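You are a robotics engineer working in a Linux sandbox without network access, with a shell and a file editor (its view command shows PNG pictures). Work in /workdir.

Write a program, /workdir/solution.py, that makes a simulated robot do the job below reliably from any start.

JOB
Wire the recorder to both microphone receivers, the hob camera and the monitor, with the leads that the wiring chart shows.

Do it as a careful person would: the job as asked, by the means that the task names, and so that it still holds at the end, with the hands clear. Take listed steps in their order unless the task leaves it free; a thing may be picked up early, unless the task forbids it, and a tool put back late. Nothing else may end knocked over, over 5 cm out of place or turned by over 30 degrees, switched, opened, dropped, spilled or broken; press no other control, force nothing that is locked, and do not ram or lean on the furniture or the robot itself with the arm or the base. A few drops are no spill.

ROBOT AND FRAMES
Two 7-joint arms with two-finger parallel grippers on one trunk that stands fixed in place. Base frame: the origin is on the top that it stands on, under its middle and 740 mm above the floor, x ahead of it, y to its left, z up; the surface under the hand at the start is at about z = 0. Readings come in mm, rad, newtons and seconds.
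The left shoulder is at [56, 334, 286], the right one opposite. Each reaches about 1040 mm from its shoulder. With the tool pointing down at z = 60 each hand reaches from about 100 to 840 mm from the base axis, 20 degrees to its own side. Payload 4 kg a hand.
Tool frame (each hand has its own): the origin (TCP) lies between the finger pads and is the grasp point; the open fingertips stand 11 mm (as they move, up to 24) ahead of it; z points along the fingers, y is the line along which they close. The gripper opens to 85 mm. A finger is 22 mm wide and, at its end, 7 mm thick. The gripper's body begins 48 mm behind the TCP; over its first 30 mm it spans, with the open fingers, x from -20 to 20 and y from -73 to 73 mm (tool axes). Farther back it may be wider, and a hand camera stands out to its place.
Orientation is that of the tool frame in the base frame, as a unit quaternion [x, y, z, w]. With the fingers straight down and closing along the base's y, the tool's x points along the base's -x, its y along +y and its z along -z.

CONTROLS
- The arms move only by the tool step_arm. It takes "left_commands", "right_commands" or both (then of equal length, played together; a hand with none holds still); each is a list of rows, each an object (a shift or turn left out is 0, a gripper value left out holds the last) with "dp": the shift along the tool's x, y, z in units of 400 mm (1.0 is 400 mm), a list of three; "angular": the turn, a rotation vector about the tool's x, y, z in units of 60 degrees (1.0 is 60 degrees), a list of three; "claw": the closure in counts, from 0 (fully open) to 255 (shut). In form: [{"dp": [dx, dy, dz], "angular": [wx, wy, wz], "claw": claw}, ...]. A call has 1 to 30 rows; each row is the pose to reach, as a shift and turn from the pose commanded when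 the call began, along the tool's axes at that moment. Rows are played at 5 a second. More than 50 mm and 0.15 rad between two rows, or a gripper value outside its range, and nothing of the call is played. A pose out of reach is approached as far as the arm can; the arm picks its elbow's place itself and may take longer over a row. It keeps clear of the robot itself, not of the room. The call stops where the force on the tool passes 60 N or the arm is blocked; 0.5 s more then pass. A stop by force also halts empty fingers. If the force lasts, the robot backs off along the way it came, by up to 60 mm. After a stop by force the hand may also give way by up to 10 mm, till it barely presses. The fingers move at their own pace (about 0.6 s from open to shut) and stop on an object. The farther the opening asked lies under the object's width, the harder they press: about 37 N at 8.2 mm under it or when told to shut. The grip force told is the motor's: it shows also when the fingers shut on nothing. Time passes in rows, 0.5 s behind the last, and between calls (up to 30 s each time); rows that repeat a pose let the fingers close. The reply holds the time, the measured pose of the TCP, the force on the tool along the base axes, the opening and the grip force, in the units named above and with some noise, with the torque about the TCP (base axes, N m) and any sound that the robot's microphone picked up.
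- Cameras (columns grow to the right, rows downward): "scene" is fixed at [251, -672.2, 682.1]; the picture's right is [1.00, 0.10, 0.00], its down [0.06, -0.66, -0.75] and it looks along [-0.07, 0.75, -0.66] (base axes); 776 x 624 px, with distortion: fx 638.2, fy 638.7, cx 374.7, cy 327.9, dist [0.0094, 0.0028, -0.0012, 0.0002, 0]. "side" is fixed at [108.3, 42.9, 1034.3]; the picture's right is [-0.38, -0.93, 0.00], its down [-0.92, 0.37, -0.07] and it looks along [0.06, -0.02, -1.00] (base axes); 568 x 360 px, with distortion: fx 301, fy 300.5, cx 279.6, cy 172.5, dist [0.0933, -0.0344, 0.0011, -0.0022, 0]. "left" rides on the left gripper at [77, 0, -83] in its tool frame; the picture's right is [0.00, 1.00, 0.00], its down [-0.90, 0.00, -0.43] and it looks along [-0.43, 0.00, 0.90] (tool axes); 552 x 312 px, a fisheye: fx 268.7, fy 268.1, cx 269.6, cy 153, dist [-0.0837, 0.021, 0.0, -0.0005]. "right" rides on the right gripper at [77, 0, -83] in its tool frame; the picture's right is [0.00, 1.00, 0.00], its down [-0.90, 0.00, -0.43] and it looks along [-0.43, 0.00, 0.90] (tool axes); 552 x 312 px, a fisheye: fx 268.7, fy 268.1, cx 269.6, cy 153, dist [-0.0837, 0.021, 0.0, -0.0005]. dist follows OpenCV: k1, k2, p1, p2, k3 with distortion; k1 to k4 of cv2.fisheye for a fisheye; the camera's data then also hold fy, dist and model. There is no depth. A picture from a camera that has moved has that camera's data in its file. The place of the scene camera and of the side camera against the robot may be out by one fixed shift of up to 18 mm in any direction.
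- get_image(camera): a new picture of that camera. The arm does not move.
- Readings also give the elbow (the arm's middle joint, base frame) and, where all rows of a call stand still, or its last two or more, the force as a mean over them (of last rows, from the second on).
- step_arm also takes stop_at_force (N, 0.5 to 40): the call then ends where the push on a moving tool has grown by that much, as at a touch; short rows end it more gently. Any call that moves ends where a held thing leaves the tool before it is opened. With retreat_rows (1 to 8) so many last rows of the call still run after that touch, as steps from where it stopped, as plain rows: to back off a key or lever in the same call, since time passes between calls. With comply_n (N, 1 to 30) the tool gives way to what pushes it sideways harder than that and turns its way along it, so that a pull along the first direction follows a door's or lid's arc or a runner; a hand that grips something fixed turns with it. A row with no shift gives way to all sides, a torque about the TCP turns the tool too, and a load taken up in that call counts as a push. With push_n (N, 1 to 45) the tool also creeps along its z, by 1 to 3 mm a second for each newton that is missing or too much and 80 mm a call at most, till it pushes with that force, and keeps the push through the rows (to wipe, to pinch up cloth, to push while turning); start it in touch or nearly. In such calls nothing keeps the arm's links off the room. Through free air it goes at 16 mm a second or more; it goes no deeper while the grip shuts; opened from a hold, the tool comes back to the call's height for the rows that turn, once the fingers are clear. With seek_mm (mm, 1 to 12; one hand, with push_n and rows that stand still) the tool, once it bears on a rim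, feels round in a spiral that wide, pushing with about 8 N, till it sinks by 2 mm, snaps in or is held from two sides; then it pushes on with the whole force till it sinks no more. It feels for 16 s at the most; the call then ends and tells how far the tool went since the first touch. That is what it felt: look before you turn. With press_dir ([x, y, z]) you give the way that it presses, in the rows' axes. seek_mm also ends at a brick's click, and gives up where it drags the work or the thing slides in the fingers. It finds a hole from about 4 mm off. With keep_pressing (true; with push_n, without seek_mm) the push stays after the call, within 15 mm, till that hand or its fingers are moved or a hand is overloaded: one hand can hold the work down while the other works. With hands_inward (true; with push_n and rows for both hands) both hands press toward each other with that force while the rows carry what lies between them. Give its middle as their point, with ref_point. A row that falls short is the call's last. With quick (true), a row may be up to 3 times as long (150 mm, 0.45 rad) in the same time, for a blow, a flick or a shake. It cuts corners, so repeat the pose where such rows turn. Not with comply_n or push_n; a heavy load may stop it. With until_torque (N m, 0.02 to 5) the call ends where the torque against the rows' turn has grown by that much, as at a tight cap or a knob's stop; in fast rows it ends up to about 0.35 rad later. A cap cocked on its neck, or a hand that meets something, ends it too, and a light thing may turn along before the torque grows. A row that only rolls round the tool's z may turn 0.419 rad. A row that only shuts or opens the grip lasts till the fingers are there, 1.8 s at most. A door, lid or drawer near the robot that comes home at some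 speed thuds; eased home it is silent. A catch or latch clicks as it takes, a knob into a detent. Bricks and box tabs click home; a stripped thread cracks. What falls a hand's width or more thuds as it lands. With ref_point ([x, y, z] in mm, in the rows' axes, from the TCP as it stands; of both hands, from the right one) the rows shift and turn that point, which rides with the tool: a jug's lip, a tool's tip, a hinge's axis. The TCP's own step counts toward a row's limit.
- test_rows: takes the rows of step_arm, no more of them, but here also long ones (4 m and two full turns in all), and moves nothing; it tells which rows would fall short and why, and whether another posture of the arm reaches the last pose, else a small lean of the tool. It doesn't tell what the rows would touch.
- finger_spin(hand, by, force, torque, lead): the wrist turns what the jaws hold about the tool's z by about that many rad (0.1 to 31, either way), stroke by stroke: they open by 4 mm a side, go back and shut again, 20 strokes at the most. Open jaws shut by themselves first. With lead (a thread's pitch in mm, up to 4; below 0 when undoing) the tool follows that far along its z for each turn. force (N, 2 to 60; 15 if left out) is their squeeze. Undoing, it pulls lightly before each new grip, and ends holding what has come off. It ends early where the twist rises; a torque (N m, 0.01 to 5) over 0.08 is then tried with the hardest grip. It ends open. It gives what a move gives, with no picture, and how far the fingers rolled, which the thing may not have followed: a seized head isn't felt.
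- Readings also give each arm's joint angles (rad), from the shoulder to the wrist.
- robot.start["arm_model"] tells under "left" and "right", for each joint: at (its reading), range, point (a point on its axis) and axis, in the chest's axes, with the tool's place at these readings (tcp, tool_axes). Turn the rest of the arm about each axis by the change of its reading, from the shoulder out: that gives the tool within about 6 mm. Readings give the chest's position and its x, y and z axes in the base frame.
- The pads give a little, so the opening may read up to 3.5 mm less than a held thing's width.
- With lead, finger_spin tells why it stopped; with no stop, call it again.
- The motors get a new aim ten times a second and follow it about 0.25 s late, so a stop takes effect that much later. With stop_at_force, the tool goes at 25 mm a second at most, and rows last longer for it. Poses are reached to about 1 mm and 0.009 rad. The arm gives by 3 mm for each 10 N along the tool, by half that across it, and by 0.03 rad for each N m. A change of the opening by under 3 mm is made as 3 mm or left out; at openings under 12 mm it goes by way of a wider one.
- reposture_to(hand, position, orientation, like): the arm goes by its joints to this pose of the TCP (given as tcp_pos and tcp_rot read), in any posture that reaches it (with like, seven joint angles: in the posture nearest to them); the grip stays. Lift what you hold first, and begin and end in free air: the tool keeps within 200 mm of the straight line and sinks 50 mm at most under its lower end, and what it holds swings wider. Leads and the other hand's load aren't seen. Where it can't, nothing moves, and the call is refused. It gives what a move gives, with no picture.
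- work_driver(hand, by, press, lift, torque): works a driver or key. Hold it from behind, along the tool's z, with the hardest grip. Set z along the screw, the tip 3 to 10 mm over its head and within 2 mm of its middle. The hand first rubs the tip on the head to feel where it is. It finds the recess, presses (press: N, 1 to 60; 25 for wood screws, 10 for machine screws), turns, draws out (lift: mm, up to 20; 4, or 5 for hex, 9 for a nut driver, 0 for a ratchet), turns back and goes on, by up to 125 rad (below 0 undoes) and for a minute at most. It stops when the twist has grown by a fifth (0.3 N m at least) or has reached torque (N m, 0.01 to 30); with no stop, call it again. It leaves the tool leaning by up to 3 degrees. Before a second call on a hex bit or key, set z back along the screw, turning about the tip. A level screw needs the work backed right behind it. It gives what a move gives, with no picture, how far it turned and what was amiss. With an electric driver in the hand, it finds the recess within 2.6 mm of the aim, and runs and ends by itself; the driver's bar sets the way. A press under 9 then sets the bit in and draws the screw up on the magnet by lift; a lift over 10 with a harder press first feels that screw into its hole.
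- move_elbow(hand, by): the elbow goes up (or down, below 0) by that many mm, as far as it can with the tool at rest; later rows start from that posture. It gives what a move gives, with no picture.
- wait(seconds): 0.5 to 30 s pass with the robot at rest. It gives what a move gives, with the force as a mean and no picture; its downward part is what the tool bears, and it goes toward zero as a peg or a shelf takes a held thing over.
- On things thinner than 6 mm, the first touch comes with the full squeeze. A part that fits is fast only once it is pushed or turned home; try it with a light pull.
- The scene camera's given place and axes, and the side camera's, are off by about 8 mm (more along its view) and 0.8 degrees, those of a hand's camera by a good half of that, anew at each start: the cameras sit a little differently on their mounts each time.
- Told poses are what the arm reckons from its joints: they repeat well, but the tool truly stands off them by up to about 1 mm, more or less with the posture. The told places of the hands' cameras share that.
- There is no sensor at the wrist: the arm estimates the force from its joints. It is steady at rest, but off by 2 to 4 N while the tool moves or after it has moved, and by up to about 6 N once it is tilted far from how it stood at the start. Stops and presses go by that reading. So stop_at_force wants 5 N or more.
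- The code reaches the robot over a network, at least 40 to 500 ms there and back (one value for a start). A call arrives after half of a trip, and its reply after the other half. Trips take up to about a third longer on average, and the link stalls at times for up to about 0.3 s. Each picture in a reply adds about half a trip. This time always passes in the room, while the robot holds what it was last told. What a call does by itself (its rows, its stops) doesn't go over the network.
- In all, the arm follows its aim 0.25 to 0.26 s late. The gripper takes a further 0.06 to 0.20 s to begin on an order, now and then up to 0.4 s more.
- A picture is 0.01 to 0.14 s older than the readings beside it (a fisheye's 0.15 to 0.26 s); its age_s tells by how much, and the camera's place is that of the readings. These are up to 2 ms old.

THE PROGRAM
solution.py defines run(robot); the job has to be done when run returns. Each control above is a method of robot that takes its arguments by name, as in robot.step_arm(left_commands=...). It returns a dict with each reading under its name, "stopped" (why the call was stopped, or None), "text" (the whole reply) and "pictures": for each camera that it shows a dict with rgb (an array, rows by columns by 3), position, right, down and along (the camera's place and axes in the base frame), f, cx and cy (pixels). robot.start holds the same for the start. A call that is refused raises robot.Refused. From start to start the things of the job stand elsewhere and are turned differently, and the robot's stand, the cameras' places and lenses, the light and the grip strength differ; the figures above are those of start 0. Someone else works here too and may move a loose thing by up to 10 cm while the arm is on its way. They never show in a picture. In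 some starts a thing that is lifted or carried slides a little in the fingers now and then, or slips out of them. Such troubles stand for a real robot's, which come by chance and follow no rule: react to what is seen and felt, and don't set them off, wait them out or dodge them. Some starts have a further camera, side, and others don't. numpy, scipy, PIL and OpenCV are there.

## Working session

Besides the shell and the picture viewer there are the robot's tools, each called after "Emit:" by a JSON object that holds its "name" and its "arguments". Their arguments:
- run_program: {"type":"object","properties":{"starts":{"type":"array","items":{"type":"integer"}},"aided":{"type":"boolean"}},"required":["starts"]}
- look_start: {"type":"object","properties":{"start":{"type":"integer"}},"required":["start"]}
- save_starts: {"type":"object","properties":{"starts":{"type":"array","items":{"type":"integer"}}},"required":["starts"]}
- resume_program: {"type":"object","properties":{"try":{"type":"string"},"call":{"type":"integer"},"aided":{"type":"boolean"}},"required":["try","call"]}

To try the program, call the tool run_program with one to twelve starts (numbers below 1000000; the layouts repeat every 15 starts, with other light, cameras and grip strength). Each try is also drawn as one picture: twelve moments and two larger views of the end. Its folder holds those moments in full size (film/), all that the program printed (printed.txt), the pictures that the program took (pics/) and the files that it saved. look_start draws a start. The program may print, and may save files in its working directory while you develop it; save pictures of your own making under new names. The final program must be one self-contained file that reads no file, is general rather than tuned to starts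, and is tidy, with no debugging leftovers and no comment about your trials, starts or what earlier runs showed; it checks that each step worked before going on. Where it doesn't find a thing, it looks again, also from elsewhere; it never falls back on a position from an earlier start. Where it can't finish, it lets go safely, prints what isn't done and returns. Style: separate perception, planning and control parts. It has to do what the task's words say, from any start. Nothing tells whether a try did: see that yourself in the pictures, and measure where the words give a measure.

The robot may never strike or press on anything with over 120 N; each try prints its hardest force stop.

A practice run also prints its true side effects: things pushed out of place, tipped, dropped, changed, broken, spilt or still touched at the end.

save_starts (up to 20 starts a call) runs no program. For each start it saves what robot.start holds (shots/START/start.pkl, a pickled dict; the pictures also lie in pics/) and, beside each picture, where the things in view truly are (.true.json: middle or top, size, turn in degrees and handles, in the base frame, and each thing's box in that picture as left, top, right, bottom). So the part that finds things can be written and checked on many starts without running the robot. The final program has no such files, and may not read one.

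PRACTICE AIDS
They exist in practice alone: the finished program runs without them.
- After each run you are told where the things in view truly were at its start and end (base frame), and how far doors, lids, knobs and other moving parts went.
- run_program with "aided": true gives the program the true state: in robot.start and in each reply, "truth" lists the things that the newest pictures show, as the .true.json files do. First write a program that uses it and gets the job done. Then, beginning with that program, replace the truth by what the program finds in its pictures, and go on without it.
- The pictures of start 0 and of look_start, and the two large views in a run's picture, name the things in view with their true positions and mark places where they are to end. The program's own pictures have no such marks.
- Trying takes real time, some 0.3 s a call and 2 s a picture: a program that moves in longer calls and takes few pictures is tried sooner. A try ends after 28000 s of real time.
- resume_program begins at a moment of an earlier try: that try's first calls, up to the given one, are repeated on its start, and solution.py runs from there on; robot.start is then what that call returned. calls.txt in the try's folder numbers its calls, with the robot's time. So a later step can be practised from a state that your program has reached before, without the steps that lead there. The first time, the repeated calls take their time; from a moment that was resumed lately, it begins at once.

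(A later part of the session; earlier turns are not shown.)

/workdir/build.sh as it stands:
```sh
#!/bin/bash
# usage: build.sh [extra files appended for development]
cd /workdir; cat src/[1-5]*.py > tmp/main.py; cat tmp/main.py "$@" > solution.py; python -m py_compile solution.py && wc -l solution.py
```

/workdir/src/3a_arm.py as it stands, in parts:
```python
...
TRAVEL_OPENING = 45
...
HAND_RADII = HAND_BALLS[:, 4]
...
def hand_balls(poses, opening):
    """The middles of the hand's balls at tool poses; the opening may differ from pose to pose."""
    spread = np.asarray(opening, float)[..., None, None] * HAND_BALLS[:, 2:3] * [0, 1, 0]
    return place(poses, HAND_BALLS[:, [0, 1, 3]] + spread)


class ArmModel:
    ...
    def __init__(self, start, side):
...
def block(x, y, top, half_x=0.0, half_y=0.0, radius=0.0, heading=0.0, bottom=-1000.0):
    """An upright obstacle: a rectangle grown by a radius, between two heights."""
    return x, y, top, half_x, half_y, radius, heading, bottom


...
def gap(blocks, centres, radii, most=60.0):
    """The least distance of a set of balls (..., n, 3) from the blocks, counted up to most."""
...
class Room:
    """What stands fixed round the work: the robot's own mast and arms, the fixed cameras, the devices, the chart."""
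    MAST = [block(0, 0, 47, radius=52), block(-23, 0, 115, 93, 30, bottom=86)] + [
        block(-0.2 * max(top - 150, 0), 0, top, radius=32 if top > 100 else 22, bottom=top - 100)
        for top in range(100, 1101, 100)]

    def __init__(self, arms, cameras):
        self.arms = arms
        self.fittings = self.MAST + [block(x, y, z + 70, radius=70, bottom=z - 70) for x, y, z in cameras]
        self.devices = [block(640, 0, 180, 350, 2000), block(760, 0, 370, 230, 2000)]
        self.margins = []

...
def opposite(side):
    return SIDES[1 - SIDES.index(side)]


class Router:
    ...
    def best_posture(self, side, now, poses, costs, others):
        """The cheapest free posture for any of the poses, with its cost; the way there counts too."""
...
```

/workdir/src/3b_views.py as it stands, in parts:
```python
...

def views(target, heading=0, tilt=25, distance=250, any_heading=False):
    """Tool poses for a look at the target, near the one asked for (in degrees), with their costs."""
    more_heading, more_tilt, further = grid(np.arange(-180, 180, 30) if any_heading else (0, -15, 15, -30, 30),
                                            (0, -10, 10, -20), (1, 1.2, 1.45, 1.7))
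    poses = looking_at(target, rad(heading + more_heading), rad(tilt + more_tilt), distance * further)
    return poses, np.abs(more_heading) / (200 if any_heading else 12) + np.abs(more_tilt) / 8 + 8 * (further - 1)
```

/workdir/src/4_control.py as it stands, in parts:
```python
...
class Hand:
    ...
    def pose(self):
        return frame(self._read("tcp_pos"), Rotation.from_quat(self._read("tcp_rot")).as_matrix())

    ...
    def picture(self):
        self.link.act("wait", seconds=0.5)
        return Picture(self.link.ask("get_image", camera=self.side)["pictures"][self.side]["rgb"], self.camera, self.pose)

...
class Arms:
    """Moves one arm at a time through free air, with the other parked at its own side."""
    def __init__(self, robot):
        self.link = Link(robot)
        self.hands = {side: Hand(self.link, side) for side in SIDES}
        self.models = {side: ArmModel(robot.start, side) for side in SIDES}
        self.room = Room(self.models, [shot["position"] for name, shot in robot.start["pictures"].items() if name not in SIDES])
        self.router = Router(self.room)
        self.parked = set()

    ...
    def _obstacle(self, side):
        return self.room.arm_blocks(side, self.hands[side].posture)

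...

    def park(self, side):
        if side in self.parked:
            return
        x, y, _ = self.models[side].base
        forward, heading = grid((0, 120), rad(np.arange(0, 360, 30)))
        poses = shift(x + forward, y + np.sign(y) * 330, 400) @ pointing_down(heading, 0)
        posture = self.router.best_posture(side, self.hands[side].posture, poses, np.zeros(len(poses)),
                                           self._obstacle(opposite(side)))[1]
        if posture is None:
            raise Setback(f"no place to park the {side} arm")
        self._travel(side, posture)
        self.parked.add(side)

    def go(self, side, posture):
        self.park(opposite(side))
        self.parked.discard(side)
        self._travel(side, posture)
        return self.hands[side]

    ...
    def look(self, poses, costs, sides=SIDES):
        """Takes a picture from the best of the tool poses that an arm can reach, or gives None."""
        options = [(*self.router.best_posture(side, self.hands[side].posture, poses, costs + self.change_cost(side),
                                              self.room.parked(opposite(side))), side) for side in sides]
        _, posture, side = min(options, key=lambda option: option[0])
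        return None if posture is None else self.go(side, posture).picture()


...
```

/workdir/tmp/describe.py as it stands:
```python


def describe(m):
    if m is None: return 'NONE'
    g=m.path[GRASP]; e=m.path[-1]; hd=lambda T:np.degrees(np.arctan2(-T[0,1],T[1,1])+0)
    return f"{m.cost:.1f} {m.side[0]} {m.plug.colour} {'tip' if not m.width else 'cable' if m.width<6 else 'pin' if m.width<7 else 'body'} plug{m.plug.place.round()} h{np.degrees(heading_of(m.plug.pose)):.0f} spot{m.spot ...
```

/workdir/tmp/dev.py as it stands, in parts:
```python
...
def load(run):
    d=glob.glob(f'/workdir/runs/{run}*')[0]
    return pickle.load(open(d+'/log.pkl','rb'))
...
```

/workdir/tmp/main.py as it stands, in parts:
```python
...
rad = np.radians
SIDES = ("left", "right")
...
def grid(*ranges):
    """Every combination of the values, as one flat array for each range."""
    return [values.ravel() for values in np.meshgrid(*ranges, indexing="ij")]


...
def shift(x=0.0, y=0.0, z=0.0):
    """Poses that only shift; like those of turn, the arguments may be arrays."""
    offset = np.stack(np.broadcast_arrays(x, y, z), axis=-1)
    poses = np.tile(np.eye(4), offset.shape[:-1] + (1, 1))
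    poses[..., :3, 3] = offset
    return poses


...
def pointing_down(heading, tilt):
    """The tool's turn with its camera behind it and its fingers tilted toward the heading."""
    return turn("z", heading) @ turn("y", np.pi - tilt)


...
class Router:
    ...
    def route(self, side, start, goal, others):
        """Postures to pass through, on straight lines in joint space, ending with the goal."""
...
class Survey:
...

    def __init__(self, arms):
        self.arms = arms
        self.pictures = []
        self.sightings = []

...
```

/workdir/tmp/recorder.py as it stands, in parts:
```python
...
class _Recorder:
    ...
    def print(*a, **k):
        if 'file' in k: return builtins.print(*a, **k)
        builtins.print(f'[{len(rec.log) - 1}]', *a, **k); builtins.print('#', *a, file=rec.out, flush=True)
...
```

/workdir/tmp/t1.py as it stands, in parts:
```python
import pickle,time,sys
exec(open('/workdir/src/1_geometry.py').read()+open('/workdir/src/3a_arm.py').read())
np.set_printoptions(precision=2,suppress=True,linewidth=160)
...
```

View /workdir/runs/020_start1/film.png

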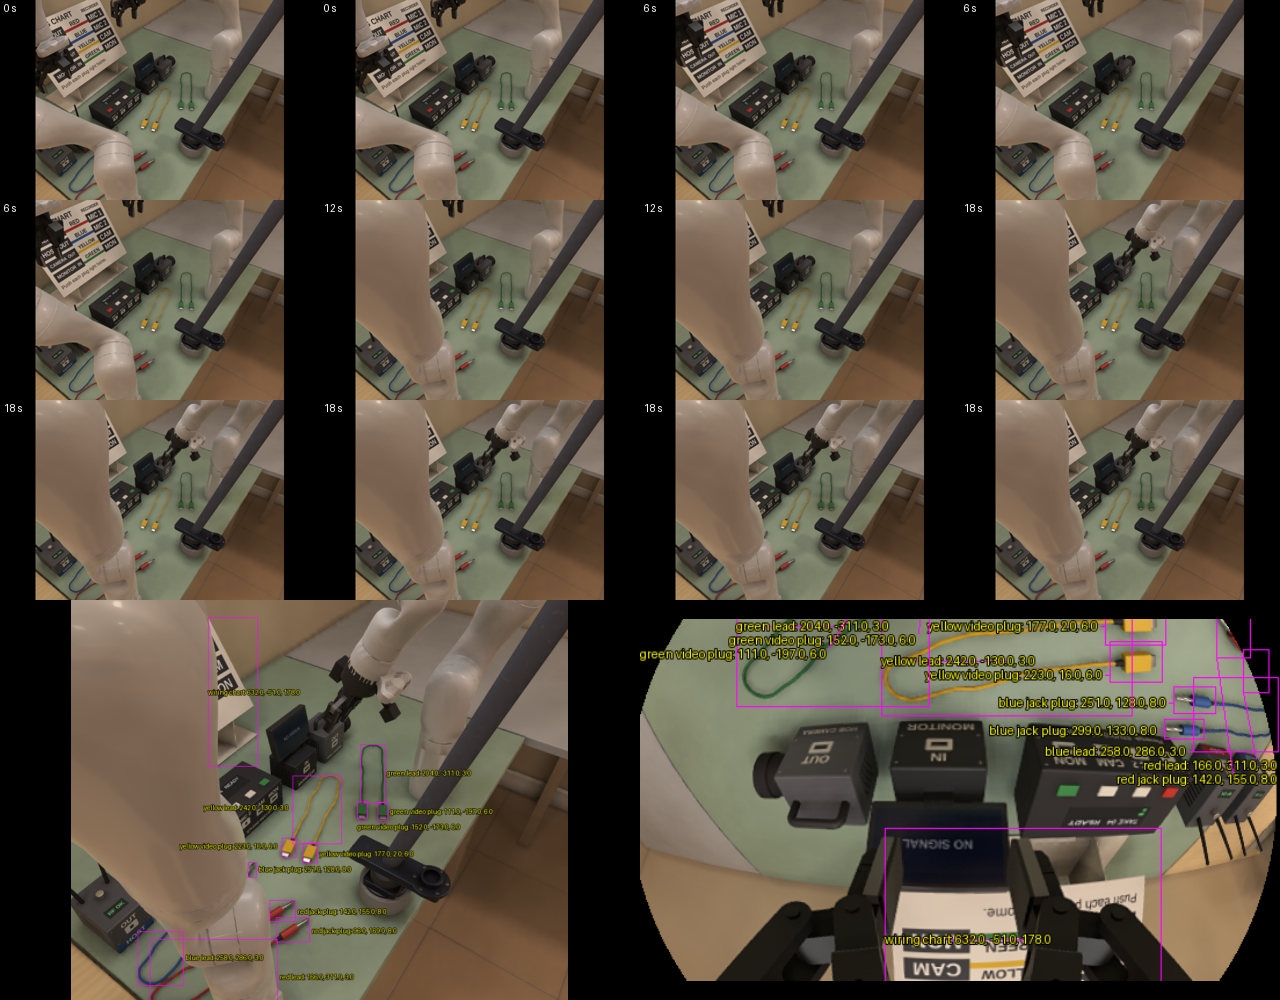

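```bash
cd /workdir; python - <<'E'
import re
p='src/3a_arm.py'; s=open(p).read()
s=s.replace('''the robot's own mast and arms, the fixed cameras, the devices, the chart."""''','''the robot's own mast and arms, the devices, the chart."""''')
s=s.replace('''    def __init__(self, arms, cameras):
        self.arms = arms
        self.fittings = self.MAST + [block(x, y, z + 70, radius=70, bottom=z - 70) for x, y, z in cameras]
''','''    def __init__(self, arms):
        self.arms = arms
''')
s=s.replace('self.fittings','self.MAST')
open(p,'w').write(s)
p='src/4_control.py'; s=open(p).read()
s=s.replace('''        self.room = Room(self.models, [shot["position"] for name, shot in robot.start["pictures"].items() if name not in SIDES])
''','''        self.room = Room(self.models)
        self.cameras = [block(x, y, z, bottom=z) for x, y, z in
                        (shot["position"] for name, shot in robot.start["pictures"].items() if name not in SIDES)]
''')
s=s.replace('''        x, y, _ = self.models[side].base
        forward, heading = grid((0, 120), rad(np.arange(0, 360, 30)))
        poses = shift(x + forward, y + np.sign(y) * 330, 400) @ pointing_down(heading, 0)
        posture = self.router.best_posture(side, self.hands[side].posture, poses, np.zeros(len(poses)),
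                                           self._obstacle(opposite(side)))[1]
''','''        x, y, _ = self.models[side].base
        forward, outward, heading = grid((-100, 0, 120, 240), (330, 240), rad(np.arange(0, 360, 30)))
        poses = shift(x + forward, y + np.sign(y) * outward, 400) @ pointing_down(heading, 0)
        hiding = 1 - gap(self.cameras, hand_balls(poses, TRAVEL_OPENING), HAND_RADII, most=150) / 150
        costs = 3 * hiding + (330 - outward) / 100 + np.abs(forward - 60) / 200
        posture = self.router.best_posture(side, self.hands[side].posture, poses, costs, self._obstacle(opposite(side)))[1]
''')
s=s.replace('''    def park(self, side):
''','''    def park(self, side):
        """Brings the hand out to the arm's own side, and away from the fixed cameras."""
''')
open(p,'w').write(s)
E
cat src/2_perception.py; cat runs/020_start2/printed.txt | head -40; head -60 runs/020_start5/printed.txt
```

```text
# ======================================================================================
# Perception: pictures, sockets and the chart
# ======================================================================================

class Camera:
    """A hand's fisheye camera. Its mount and its colour cast are refined during the survey."""

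    def __init__(self, shot, tool):
        left, _, right = np.linalg.svd(np.array([shot["right"], shot["down"], shot["along"]], float).T)
        self.told_mount = self.mount = inverse(tool) @ frame(shot["position"], left @ right)
        self.focus = np.array([shot["f"], shot.get("fy", shot["f"])], float)
        self.middle = np.array([shot["cx"], shot["cy"]], float)
        self.lens = np.array(shot["dist"][:4], float)
        self.ground = np.zeros(2)       # the chroma of the table top


class Picture:
    """A picture of a hand's camera, with the pose that the tool had."""

    def __init__(self, rgb, camera, tool):
        self.rgb = np.asarray(rgb, np.float32)
        self.camera = camera
        self.tool = tool

    @property
    def pose(self):
        return self.tool @ self.camera.mount

    @property
    def eye(self):
        return self.pose[:3, 3]

    def seen(self, points):
        return (np.asarray(points, float) - self.eye) @ self.pose[:3, :3]

    def project(self, points):
        seen = self.seen(points)
        off_axis = np.hypot(seen[..., 0], seen[..., 1]) + 1e-9
        angle = np.arctan2(off_axis, seen[..., 2])
        bent = angle * np.polyval([*self.camera.lens[::-1], 1], angle ** 2)
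        return seen[..., :2] * (bent / off_axis)[..., None] * self.camera.focus + self.camera.middle

    def shows(self, points):
        """Whether the points fall into the part of the picture that neither the rim nor the fingers hide."""
        column, row = np.moveaxis(self.project(points) - self.camera.middle, -1, 0)
        return (np.hypot(column, row) < 262) & (row > 3 - self.camera.middle[1]) & (row < 32)

    def sample(self, points, image=None):
        """The image's values at a two-dimensional array of points."""
        pixels = self.project(points).astype(np.float32)
        return cv2.remap(self.rgb if image is None else image, pixels, None, cv2.INTER_LINEAR)


def chroma(rgb):
    logs = np.log(rgb + 6)
    return np.stack([logs[..., 0] - logs[..., 1], logs[..., 2] - logs[..., 1]], axis=-1)


def tint(rgb, ground, colour):
    """How fully each pixel has the colour: 0 on the ground, about 1 on a thing of that colour."""
    full = np.array(COLOURS[colour], np.float32)
    change = chroma(rgb) - np.float32(ground)
    along, across = change @ full, np.abs(change @ np.array([-full[1], full[0]]))
    return np.clip((along - 0.8 * across) / (full @ full), 0, 1.2)


def upright_plane(x, ys, zs):
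    """Points of a plane that faces the robot, with a row for each height."""
    return np.stack(np.broadcast_arrays(x, np.asarray(ys)[None, :], np.asarray(zs)[:, None]), axis=-1)


def level_plane(xs, ys, z):
    return np.stack(np.broadcast_arrays(np.asarray(xs)[:, None], np.asarray(ys)[None, :], z), axis=-1)


@dataclass
class Sighting:
    """A socket's plate, seen in one picture along a ray of the camera's frame."""
    picture: Picture
    ray: np.ndarray
    shape: PlugShape
    score: float

    @property
    def direction(self):
        return self.picture.pose[:3, :3] @ self.ray

    @property
    def point(self):
        eye, direction = self.picture.eye, self.direction
        return eye + direction * (SOCKET_HEIGHT - eye[2]) / direction[2]

    @property
    def sharpness(self):
        """Pixels for each mm of the plate's face, roughly."""
        return self.picture.camera.focus[0] * self.direction[0] / np.linalg.norm(self.point - self.picture.eye)


@dataclass
class Socket:
    """Its pose lies in the middle of its mouth, with x pointing into it."""
    shape: PlugShape
    pose: np.ndarray
    sightings: list

    def face(self, ys, zs):
        """The device's face round the socket, from the best picture of it; zs count from the socket."""
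        picture = max(self.sightings, key=lambda sighting: sighting.sharpness).picture
        return picture.sample(place(self.pose, upright_plane(0, ys, zs)))


def plate_pattern(shape):
    z, y = np.mgrid[-12:12.01:0.25, -17:17.01:0.25]
    hole = np.hypot(y, z) < 3.9 if shape.round else (np.abs(y) < 7.7) & (np.abs(z) < 2.9)
    plate = (np.abs(y) < PLATE[0] / 2) & (np.abs(z) < PLATE[1] / 2) & ~hole
    return ndimage.gaussian_filter(plate.astype(np.float32), 4)[::4, ::4].copy()


def peak_offset(three):
    return 0.5 * (three[0] - three[2]) / min(three[0] - 2 * three[1] + three[2], -1e-6)


def find_plates(picture):
    """Finds the sockets' plates by unrolling the picture onto upright planes at a range of distances."""
    grey = picture.rgb.min(axis=2)
    ys, zs = picture.eye[1] + np.arange(-330, 331), SOCKET_HEIGHT + np.arange(-20, 21)
    patterns = {shape: plate_pattern(shape) for shape in (JACK, VIDEO)}
    found = []
    for x in np.arange(240, 421, 8):
        plane = picture.sample(upright_plane(x, ys, zs), grey)
        for shape, pattern in patterns.items():
            match = cv2.matchTemplate(plane, pattern, cv2.TM_CCOEFF_NORMED)
            peaks = (match > 0.87) & (match == ndimage.maximum_filter(match, 9))
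            for row, column in np.argwhere(peaks[1:-1, 1:-1]) + 1:
                near = match[row - 1:row + 2, column - 1:column + 2]
                point = np.array([x, ys[column + 17] + peak_offset(near[1]), zs[row + 12] + peak_offset(near[:, 1])])
                if picture.shows(point + [0, 0, 12]):
                    found.append(Sighting(picture, unit(picture.seen(point)), shape, match[row, column]))
    best = []
    for sighting in sorted(found, key=lambda sighting: -sighting.score):
        if all(np.linalg.norm(sighting.point - other.point) > 25 for other in best):
            best.append(sighting)
    return best


def group_sightings(sightings):
    """Sorts the sightings into sockets, from the robot's left to its right."""
    groups = []
    for sighting in sorted(sightings, key=lambda sighting: abs(sighting.direction[1])):
        apart = [abs(sighting.point[1] - group[0].point[1]) for group in groups]
        if min(apart, default=np.inf) > 36:
            groups.append([sighting])
        elif min(apart) < 15:
            groups[int(np.argmin(apart))].append(sighting)
    return sorted(groups, key=lambda group: -group[0].point[1])


def adjust_bundle(groups):
    """Finds the sockets' places and the cameras' mounts that best explain all sightings together."""
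    sightings = [sighting for group in groups for sighting in group]
    pictures = list(dict.fromkeys(sighting.picture for sighting in sightings))
    cameras = list(dict.fromkeys(picture.camera for picture in pictures))
    of_socket = np.repeat(np.arange(len(groups)), [len(group) for group in groups])
    of_picture = [pictures.index(sighting.picture) for sighting in sightings]
    of_camera = [cameras.index(picture.camera) for picture in pictures]
    tools, rays = np.array([picture.tool for picture in pictures]), np.array([sighting.ray for sighting in sightings])
    first_places = np.array([group[0].point[:2] for group in groups])
    ends = np.cumsum([6 * len(cameras), 3 * len(pictures), 2 * len(groups)])

    def unpack(values):
        errors, sags, moves = np.split(values, ends[:2])
        mounts = [camera.told_mount @ small_move(error * [5, 5, 5, 0.008, 0.008, 0.008])
                  for camera, error in zip(cameras, errors.reshape(-1, 6))]
        return np.array(mounts), 0.4 * sags.reshape(-1, 3), first_places + moves.reshape(-1, 2)

    def row_line(places):
        return np.polyfit(places[:, 1], places[:, 0], 1) if len(places) > 1 else np.array([0, places[0, 0]])

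    def misfit(values):
        mounts, sags, places = unpack(values)
        views = inverse(shift(*sags.T) @ tools @ mounts[of_camera])[of_picture]
        points = np.column_stack([places, np.full(len(places), SOCKET_HEIGHT)])[of_socket]
        off_ray = (unit(place(views, points[:, None])[:, 0]) - rays) / 0.001
        off_row = (places[:, 0] - np.polyval(row_line(places), places[:, 1])) / 0.5
        return np.concatenate([off_ray.ravel(), off_row, values[:ends[1]]])

    values = optimize.least_squares(misfit, np.zeros(ends[2])).x
    mounts, _, places = unpack(optimize.least_squares(misfit, values, loss="soft_l1", f_scale=2).x)
    for camera, mount in zip(cameras, mounts):
        camera.mount = mount
    heading = -np.arctan(row_line(places)[0])
    return [Socket(max(group, key=lambda sighting: sighting.sharpness).shape,
                   shift(x, y, SOCKET_HEIGHT) @ turn("z", heading), group) for (x, y), group in zip(places, groups)]


def locate_sockets(sightings):
    """The sockets from left to right; the second round groups the sightings with the mounts already corrected."""
    sockets = []
    for _ in range(2 if sightings else 0):
        sockets = adjust_bundle(group_sightings(sightings))
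    return sockets


def band_redness(socket):
    """The receivers carry a coloured name band under the socket: red for CHEF, blue for HOST."""
    band = chroma(socket.face(np.arange(-34, 35), np.arange(-37, -23)))
    return np.median(band[..., 0] - band[..., 1])


def label_width(socket):
    """How wide the lettering over the socket is: OUT on the camera, IN on the monitor."""
    ys = np.arange(-24, 25)
    label = socket.face(ys, np.arange(14, 25)).min(axis=2)
    ink = np.maximum(label - np.mean(np.percentile(label, (20, 97))), 0).sum(axis=0)
    return np.sqrt((ink * ys ** 2).sum() / ink.sum())


def name_sockets(sockets):
    """Tells which socket is which, or gives None while the row is not complete."""
    shapes = [shape for _, shape in RECORDER_SOCKETS]
    for first in range(len(sockets) - 3):
        four = sockets[first:first + 4]
        steps = -np.diff([socket.pose[1, 3] for socket in four])
        if [socket.shape for socket in four] != shapes or np.abs(steps - SOCKET_PITCH).max() > 6:
            continue
        others = sockets[:first] + sockets[first + 4:]
        receivers = sorted((socket for socket in others if socket.shape is JACK), key=band_redness)
        screens = sorted((socket for socket in others if socket.shape is VIDEO), key=label_width)
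        if len(receivers) == len(screens) == 2:
            names = [name for name, _ in RECORDER_SOCKETS] + ["HOST", "CHEF", "MONITOR", "CAMERA"]
            return dict(zip(names, four + receivers + screens))
    return None


def measure_ground(pictures, sockets):
    """Gives each camera the chroma that the table in front of the devices has in its pictures."""
    x, y, _ = np.mean([socket.pose[:3, 3] for socket in sockets.values()], axis=0)
    table = level_plane(x - np.arange(15, 160, 4), y + np.arange(-300, 301, 4), 0)
    for camera in {picture.camera for picture in pictures}:
        samples = [picture.sample(table)[picture.shows(table)] for picture in pictures if picture.camera is camera]
        camera.ground = np.median(chroma(np.concatenate(samples)), axis=0)


def read_chart(picture):
    """The colours of the chart's four bars from the top down, or None where it doesn't show them."""
    ys, zs = picture.eye[1] + np.arange(-600, 601, 2), np.arange(40, 420, 2)
    sheet = picture.sample(upright_plane(600, ys, zs))
    white = sheet.min(axis=2)
    paper = np.median(chroma(sheet[white >= np.percentile(white, 96)]), axis=0)
    bars = []
    for colour in COLOURS:
        _, _, boxes, middles = cv2.connectedComponentsWithStats(np.uint8(tint(sheet, paper, colour) > 0.35))
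        bars.append([(row, column, colour) for (_, _, width, _, area), (column, row) in zip(boxes[1:], middles[1:])
                     if 35 < width < 120 and 2 < area / width < 14])
    for four in itertools.product(*bars):
        rows, columns, colours = zip(*sorted(four, reverse=True))
        if np.ptp(columns) < 25 and np.ptp(np.diff(rows)) < 8 and np.ptp(rows) > 40:
            return colours
    return None

[69] plan 0.9 r blue body plug[234. 137.] h-85 spot[233. 141.] hand-85 tilt10 open28 -> MIC 2 h0
[74]   -> 0.4 r blue body plug[234. 136.] h-86 spot[234. 139.] hand-86 tilt10 open28 -> MIC 2 h0
[83]    in hand -0.23180792005638295
[84]    touch [-15.   -0.3  -0.5]
[85]    push [10.3 -0.  -1.8] True
[90]    inspect MIC 2 -0.5390895034636287
[93] plan 1.4 r blue body plug[279. 117.] h-28 spot[276. 119.] hand-28 tilt5 open28 -> HOST h0
[96]   -> 1.2 r blue body plug[280. 117.] h-29 spot[277. 119.] hand-29 tilt5 open28 -> HOST h0
[105]    in hand 1.14832632710619
[106]    touch [-12.9  -0.4  -0.7]
[107]    push [ 8.9  0.1 -1.8] True
[113]    inspect HOST -0.36053532798746346
[117] plan 2.9 r red body plug[142.  -7.] h-84 spot[141.  -5.] hand-99 tilt20 open35 -> MIC 1 h0
[122]   -> 2.3 r red body plug[142. -10.] h-84 spot[141.  -8.] hand-99 tilt20 open35 -> MIC 1 h0
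[131]    in hand 0.6945455364671602
[132]    touch [-15.8  -0.1  -0.2]
[133]    push [ 9.   0.1 -2. ] True
[138]    inspect MIC 1 -0.831972017103169
[141] plan 7.4 r red cable plug[ 94. -18.] h-80 spot[77. 78.] hand-77 tilt0 open20 -> [127. 165.] h-77
[146]   -> 6.8 r red cable plug[ 94. -18.] h-80 spot[77. 78.] hand-77 tilt0 open20 -> [127. 165.] h-77
[161] plan 1.5 r red body plug[131.  66.] h-78 spot[131.  69.] hand-78 tilt10 open28 -> CHEF h0
[166]   -> 0.9 r red body plug[133.  63.] h-78 spot[132.  67.] hand-78 tilt10 open28 -> CHEF h0
[175]    in hand 0.9251569832748032
[176]    touch [-13.    0.   -1.5]
[177]    push [10.1  0.4 -2.2] True
[183]    inspect CHEF -1.094970443422028
[187] plan 1.7 r yellow body plug[243. -45.] h115 spot[245. -48.] hand-65 tilt-5 open34 -> CAM h-180
[191]   -> 1.5 r yellow body plug[244. -46.] h114 spot[245. -50.] hand-66 tilt-5 open34 -> CAM h-180
[200]    in hand -0.8526125869634029
[201]    touch [-9.4 -0.4 -0.7]
[202]    seek [-1.2 -0.2 -0.9] 1.2 True
[210]    inspect CAM -0.08117738784130779
[213] plan 3.3 l yellow body plug[179. -25.] h92 spot[179. -29.] hand92 tilt5 open34 -> CAMERA h0
[225]   -> 1.2 l yellow body plug[179. -25.] h92 spot[179. -29.] hand92 tilt5 open34 -> CAMERA h0
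[234]    in hand 3.4503578523290344
[235]    touch [-6.5 -1.1 -0.7]
[236]    seek [ 0.1 -1.8 -0.8] 2.4 True
[241]    inspect CAMERA -0.41391771243399944
[244] plan 1.3 l green body plug[ 124. -106.] h120 spot[ 126. -109.] hand120 tilt10 open34 -> MON h0
[249]   -> 0.7 l green body plug[ 123. -104.] h120 spot[ 125. -107.] hand120 tilt10 open34 -> MONITOR h0
[79] plan 2.4 l blue body plug[256. 464.] h-115 spot[258. 468.] hand-115 tilt5 open28 -> HOST h-0
[84]   -> 1.8 l blue body plug[253. 463.] h-116 spot[255. 467.] hand-116 tilt5 open28 -> HOST h-0
[93]    in hand 3.0300561689967935
[94]    touch [-10.4  -0.   -0.3]
[95]    push [ 7.1 -0.  -1.9] True
[100]    inspect HOST -0.8450032304201613
[104] plan 12.3 l blue cable plug[285. 503.] h-96 spot[263. 686.] hand-64 tilt0 open29 -> [146. 754.] h-64
[108]   -> 11.6 l blue cable plug[285. 503.] h-96 spot[262. 686.] hand-62 tilt0 open29 -> [145. 754.] h-62
[123] plan 6.5 l blue body plug[264. 600.] h-88 spot[264. 604.] hand-88 tilt0 open23 -> MIC 2 h-0
[128]   -> 5.3 l blue body plug[262. 598.] h-88 spot[262. 602.] hand-88 tilt0 open28 -> MIC 2 h-0
[137]    in hand 1.1555895950284594
[138]    touch [-17.8   0.4  -0.7]
[139]    push [ 5.4  0.2 -1.4] True
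[148]    inspect MIC 2 -0.43161993676272914
[155] plan 3.2 l red body plug[ 87. 475.] h-71 spot[ 86. 477.] hand-71 tilt20 open28 -> CHEF h-0
[160]   -> 2.5 l red body plug[ 86. 474.] h-71 spot[ 86. 476.] hand-71 tilt20 open28 -> CHEF h-0
[169]    in hand 1.2619173346781736
[170]    touch [-7.8  0.3 -0.7]
[171]    push [ 8.9  0.1 -1.1] True
[176]    inspect CHEF -1.1201179302387914
[180] plan 7.1 l red body plug[141. 471.] h-111 spot[141. 470.] hand-111 tilt30 open28 -> [163. 561.] h-111
[185]   -> 7.2 l red body plug[137. 468.] h-102 spot[136. 465.] hand-102 tilt40 open28 -> [122. 580.] h-102
[201] plan 3.8 l red body plug[100. 553.] h-164 spot[103. 554.] hand-164 tilt10 open28 -> MIC 1 h-0
[208]   -> 2.9 l red body plug[ 97. 554.] h-164 spot[100. 555.] hand-164 tilt10 open28 -> MIC 1 h-0
[218]    in hand 2.056354439098243
[219]    touch [-26.6  -0.5   0. ]
[220]    seek [ 3.2  0.7 -0.5] 1.9 True
[225]    inspect MIC 1 -0.7285671797201303
[229] plan 3.1 r yellow body plug[231. 316.] h96 spot[231. 312.] hand-84 tilt-10 open34 -> CAM h180
[236]   -> 1.4 r yellow body plug[229. 316.] h96 spot[230. 312.] hand-84 tilt-10 open34 -> CAM h180
[245]    in hand -0.6233832257035488
[246]    touch [-6.9  0.4 -1. ]
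[247]    seek [-5.1  0.6 -0.5] 2.4 False
[248]    push [10.6  0.7 -2.4] True
[257]    inspect CAM 0.25610457253571894
[264] plan 5.7 r yellow body plug[180. 328.] h74 spot[179. 331.] hand89 tilt30 open41 -> CAMERA h-0
[273]   -> 3.5 r yellow body plug[180. 330.] h74 spot[179. 333.] hand89 tilt30 open41 -> CAMERA h-0
[282]    in hand 2.503200437587452
[283]    touch [-5.2  0.7 -0.6]
[284]    seek [ 1.9  0.5 -0.3] 1.1 True
[289]    inspect CAMERA -0.499351083417821
[294] plan 1.8 r green body plug[120. 236.] h99 spot[121. 234.] hand99 tilt15 open34 -> MONITOR h-0
[298]   -> 0.9 r green body plug[119. 239.] h99 spot[120. 236.] hand99 tilt15 open34 -> MONITOR h-0
[307]    in hand 0.5290966970265458
[308]    touch [-4.2  0.2 -0.8]
[309]    seek [-2.8  1.4  0.2] 2.2 False
[310]    push [10.3  1.9 -1.6] True
[317]    inspect MONITOR -0.19823981058510753
[321] plan 2.4 r green body plug[ 73. 229.] h98 spot[ 73. 226.] hand98 tilt15 open34 -> MON h-0
[325]   -> 1.4 r green body plug[ 72. 232.] h97 spot[ 73. 229.] hand97 tilt15 open34 -> MON h-0
[334]    in hand 0.8198436932009372
[335]    touch [-6.6 -0.5 -0.9]
[336]    seek [ 1.6  0.9 -0.8] 0.8 True
[341]    inspect MON -0.23228723830487752
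[345]    inspect CAMERA -0.1107384803401601
[345]    inspect MONITOR -0.07725082952055118
[350]    inspect MON -0.03255064715267508
[350]    inspect CAM 0.430242142781708
[350]    inspect MIC 2 -0.06543729327847814
[350]    inspect MIC 1 -0.5257525901822078
```

```bash
cd /workdir; python - <<'E'
p='src/4_control.py'; s=open(p).read()
s=s.replace('''        _, posture, side = min(options, key=lambda option: option[0])
        return None if posture is None else self.go(side, posture).picture()
''','''        for _, posture, side in sorted(options, key=lambda option: option[0]):
            try:
                if posture is not None:
                    return self.go(side, posture).picture()
            except Setback as setback:
                print(f"No look with the {side} hand: {setback}.")
        return None
''')
open(p,'w').write(s)
p='src/3b_views.py'; s=open(p).read()
s=s.replace("distance=250, any_heading=False","distance=250")
s=s.replace('''grid(np.arange(-180, 180, 30) if any_heading else (0, -15, 15, -30, 30),
                                            (0, -10, 10, -20), (1, 1.2, 1.45, 1.7))''','''grid((0, -15, 15, -30, 30), (0, -10, 10, -20), (1, 1.2, 1.45, 1.7))''')
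s=s.replace("/ (200 if any_heading else 12)","/ 12")
open(p,'w').write(s)
E
cat src/3b_views.py; ./build.sh tmp/describe.py tmp/recorder.py
cd tmp; cat > t12.py <<'E'
from dev import *
class R:
    Refused=Exception
for st in range(35):
    s=pickle.load(open(f'/workdir/shots/{st}/start.pkl','rb')); r=R(); r.start=s
    A=Arms(r); out=[]
    A._travel=lambda side,q: out.append((side,A.models[side].pose(q)[:3,3].round(),len(A.router.route(side,A.hands[side].posture,q,A._obstacle(opposite(side))))))
    t=time.time()
    for side in SIDES: A.park(side)
    print(st,out,round(time.time()-t,1))
E
python t12.py
```

```text
def looking_at(target, heading, tilt, distance):
    """Tool poses that show the target in the part of the picture that the fingers never hide."""
    ahead = (CAMERA_ON_TOOL @ turn("x", rad(10)) @ shift(z=distance))[..., :3, 3]
    return shift(*target) @ pointing_down(heading, tilt) @ shift(*np.moveaxis(-ahead, -1, 0))


def views(target, heading=0, tilt=25, distance=250):
    """Tool poses for a look at the target, near the one asked for (in degrees), with their costs."""
    more_heading, more_tilt, further = grid((0, -15, 15, -30, 30), (0, -10, 10, -20), (1, 1.2, 1.45, 1.7))
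    poses = looking_at(target, rad(heading + more_heading), rad(tilt + more_tilt), distance * further)
    return poses, np.abs(more_heading) / 12 + np.abs(more_tilt) / 8 + 8 * (further - 1)

1884 solution.py
0 [('left', array([180., 660., 400.]), 1), ('right', array([  60., -660.,  400.]), 1)] 0.1
1 [('left', array([180., 660., 400.]), 1), ('right', array([ -40., -660.,  400.]), 1)] 0.1
2 [('left', array([-40., 660., 400.]), 1), ('right', array([ 180., -660.,  400.]), 2)] 0.1
3 [('left', array([-40., 660., 400.]), 1), ('right', array([ 180., -660.,  400.]), 2)] 0.1
4 [('left', array([180., 660., 400.]), 1), ('right', array([ 180., -660.,  400.]), 2)] 0.1
5 [('left', array([180., 660., 400.]), 1), ('right', array([ 180., -660.,  400.]), 2)] 0.1
6 [('left', array([180., 660., 400.]), 1), ('right', array([ 180., -660.,  400.]), 2)] 0.1
7 [('left', array([180., 660., 400.]), 1), ('right', array([ 180., -660.,  400.]), 2)] 0.1
8 [('left', array([ 60., 660., 400.]), 1), ('right', array([ 180., -660.,  400.]), 2)] 0.1
9 [('left', array([180., 660., 400.]), 1), ('right', array([ -40., -660.,  400.]), 1)] 0.1
10 [('left', array([180., 660., 400.]), 1), ('right', array([  60., -660.,  400.]), 1)] 0.1
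11 [('left', array([180., 660., 400.]), 1), ('right', array([ 180., -660.,  400.]), 2)] 0.1
12 [('left', array([180., 660., 400.]), 1), ('right', array([ 180., -660.,  400.]), 2)] 0.1
13 [('left', array([180., 660., 400.]), 1), ('right', array([ 300., -660.,  400.]), 2)] 0.1
14 [('left', array([180., 660., 400.]), 1), ('right', array([ 180., -660.,  400.]), 1)] 0.1
15 [('left', array([180., 660., 400.]), 1), ('right', array([ 180., -660.,  400.]), 2)] 0.1
16 [('left', array([180., 660., 400.]), 1), ('right', array([ 180., -660.,  400.]), 2)] 0.1
17 [('left', array([180., 660., 400.]), 1), ('right', array([ 180., -660.,  400.]), 1)] 0.1
18 [('left', array([180., 660., 400.]), 1), ('right', array([ 180., -660.,  400.]), 1)] 0.1
19 [('left', array([180., 660., 400.]), 1), ('right', array([ 300., -660.,  400.]), 2)] 0.1
20 [('left', array([180., 660., 400.]), 1), ('right', array([ 300., -660.,  400.]), 2)] 0.1
21 [('left', array([180., 660., 400.]), 1), ('right', array([ 180., -660.,  400.]), 2)] 0.1
22 [('left', array([180., 660., 400.]), 2), ('right', array([ 180., -660.,  400.]), 1)] 0.1
23 [('left', array([180., 660., 400.]), 1), ('right', array([ 180., -660.,  400.]), 2)] 0.1
24 [('left', array([180., 660., 400.]), 1), ('right', array([ 300., -660.,  400.]), 2)] 0.1
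25 [('left', array([180., 660., 400.]), 2), ('right', array([ 180., -660.,  400.]), 1)] 0.1
26 [('left', array([180., 660., 400.]), 1), ('right', array([ 180., -660.,  400.]), 2)] 0.1
27 [('left', array([180., 660., 400.]), 1), ('right', array([ 300., -660.,  400.]), 2)] 0.1
28 [('left', array([180., 660., 400.]), 1), ('right', array([  60., -660.,  400.]), 1)] 0.1
29 [('left', array([180., 660., 400.]), 1), ('right', array([ 180., -660.,  400.]), 1)] 0.1
30 [('left', array([180., 660., 400.]), 1), ('right', array([ 300., -660.,  400.]), 2)] 0.1
31 [('left', array([180., 660., 400.]), 1), ('right', array([ 180., -660.,  400.]), 2)] 0.1
32 [('left', array([-40., 660., 400.]), 1), ('right', array([ 180., -660.,  400.]), 2)] 0.1
33 [('left', array([180., 660., 400.]), 2), ('right', array([ 180., -660.,  400.]), 2)] 0.1
34 [('left', array([180., 660., 400.]), 1), ('right', array([ 180., -660.,  400.]), 1)] 0.1
```

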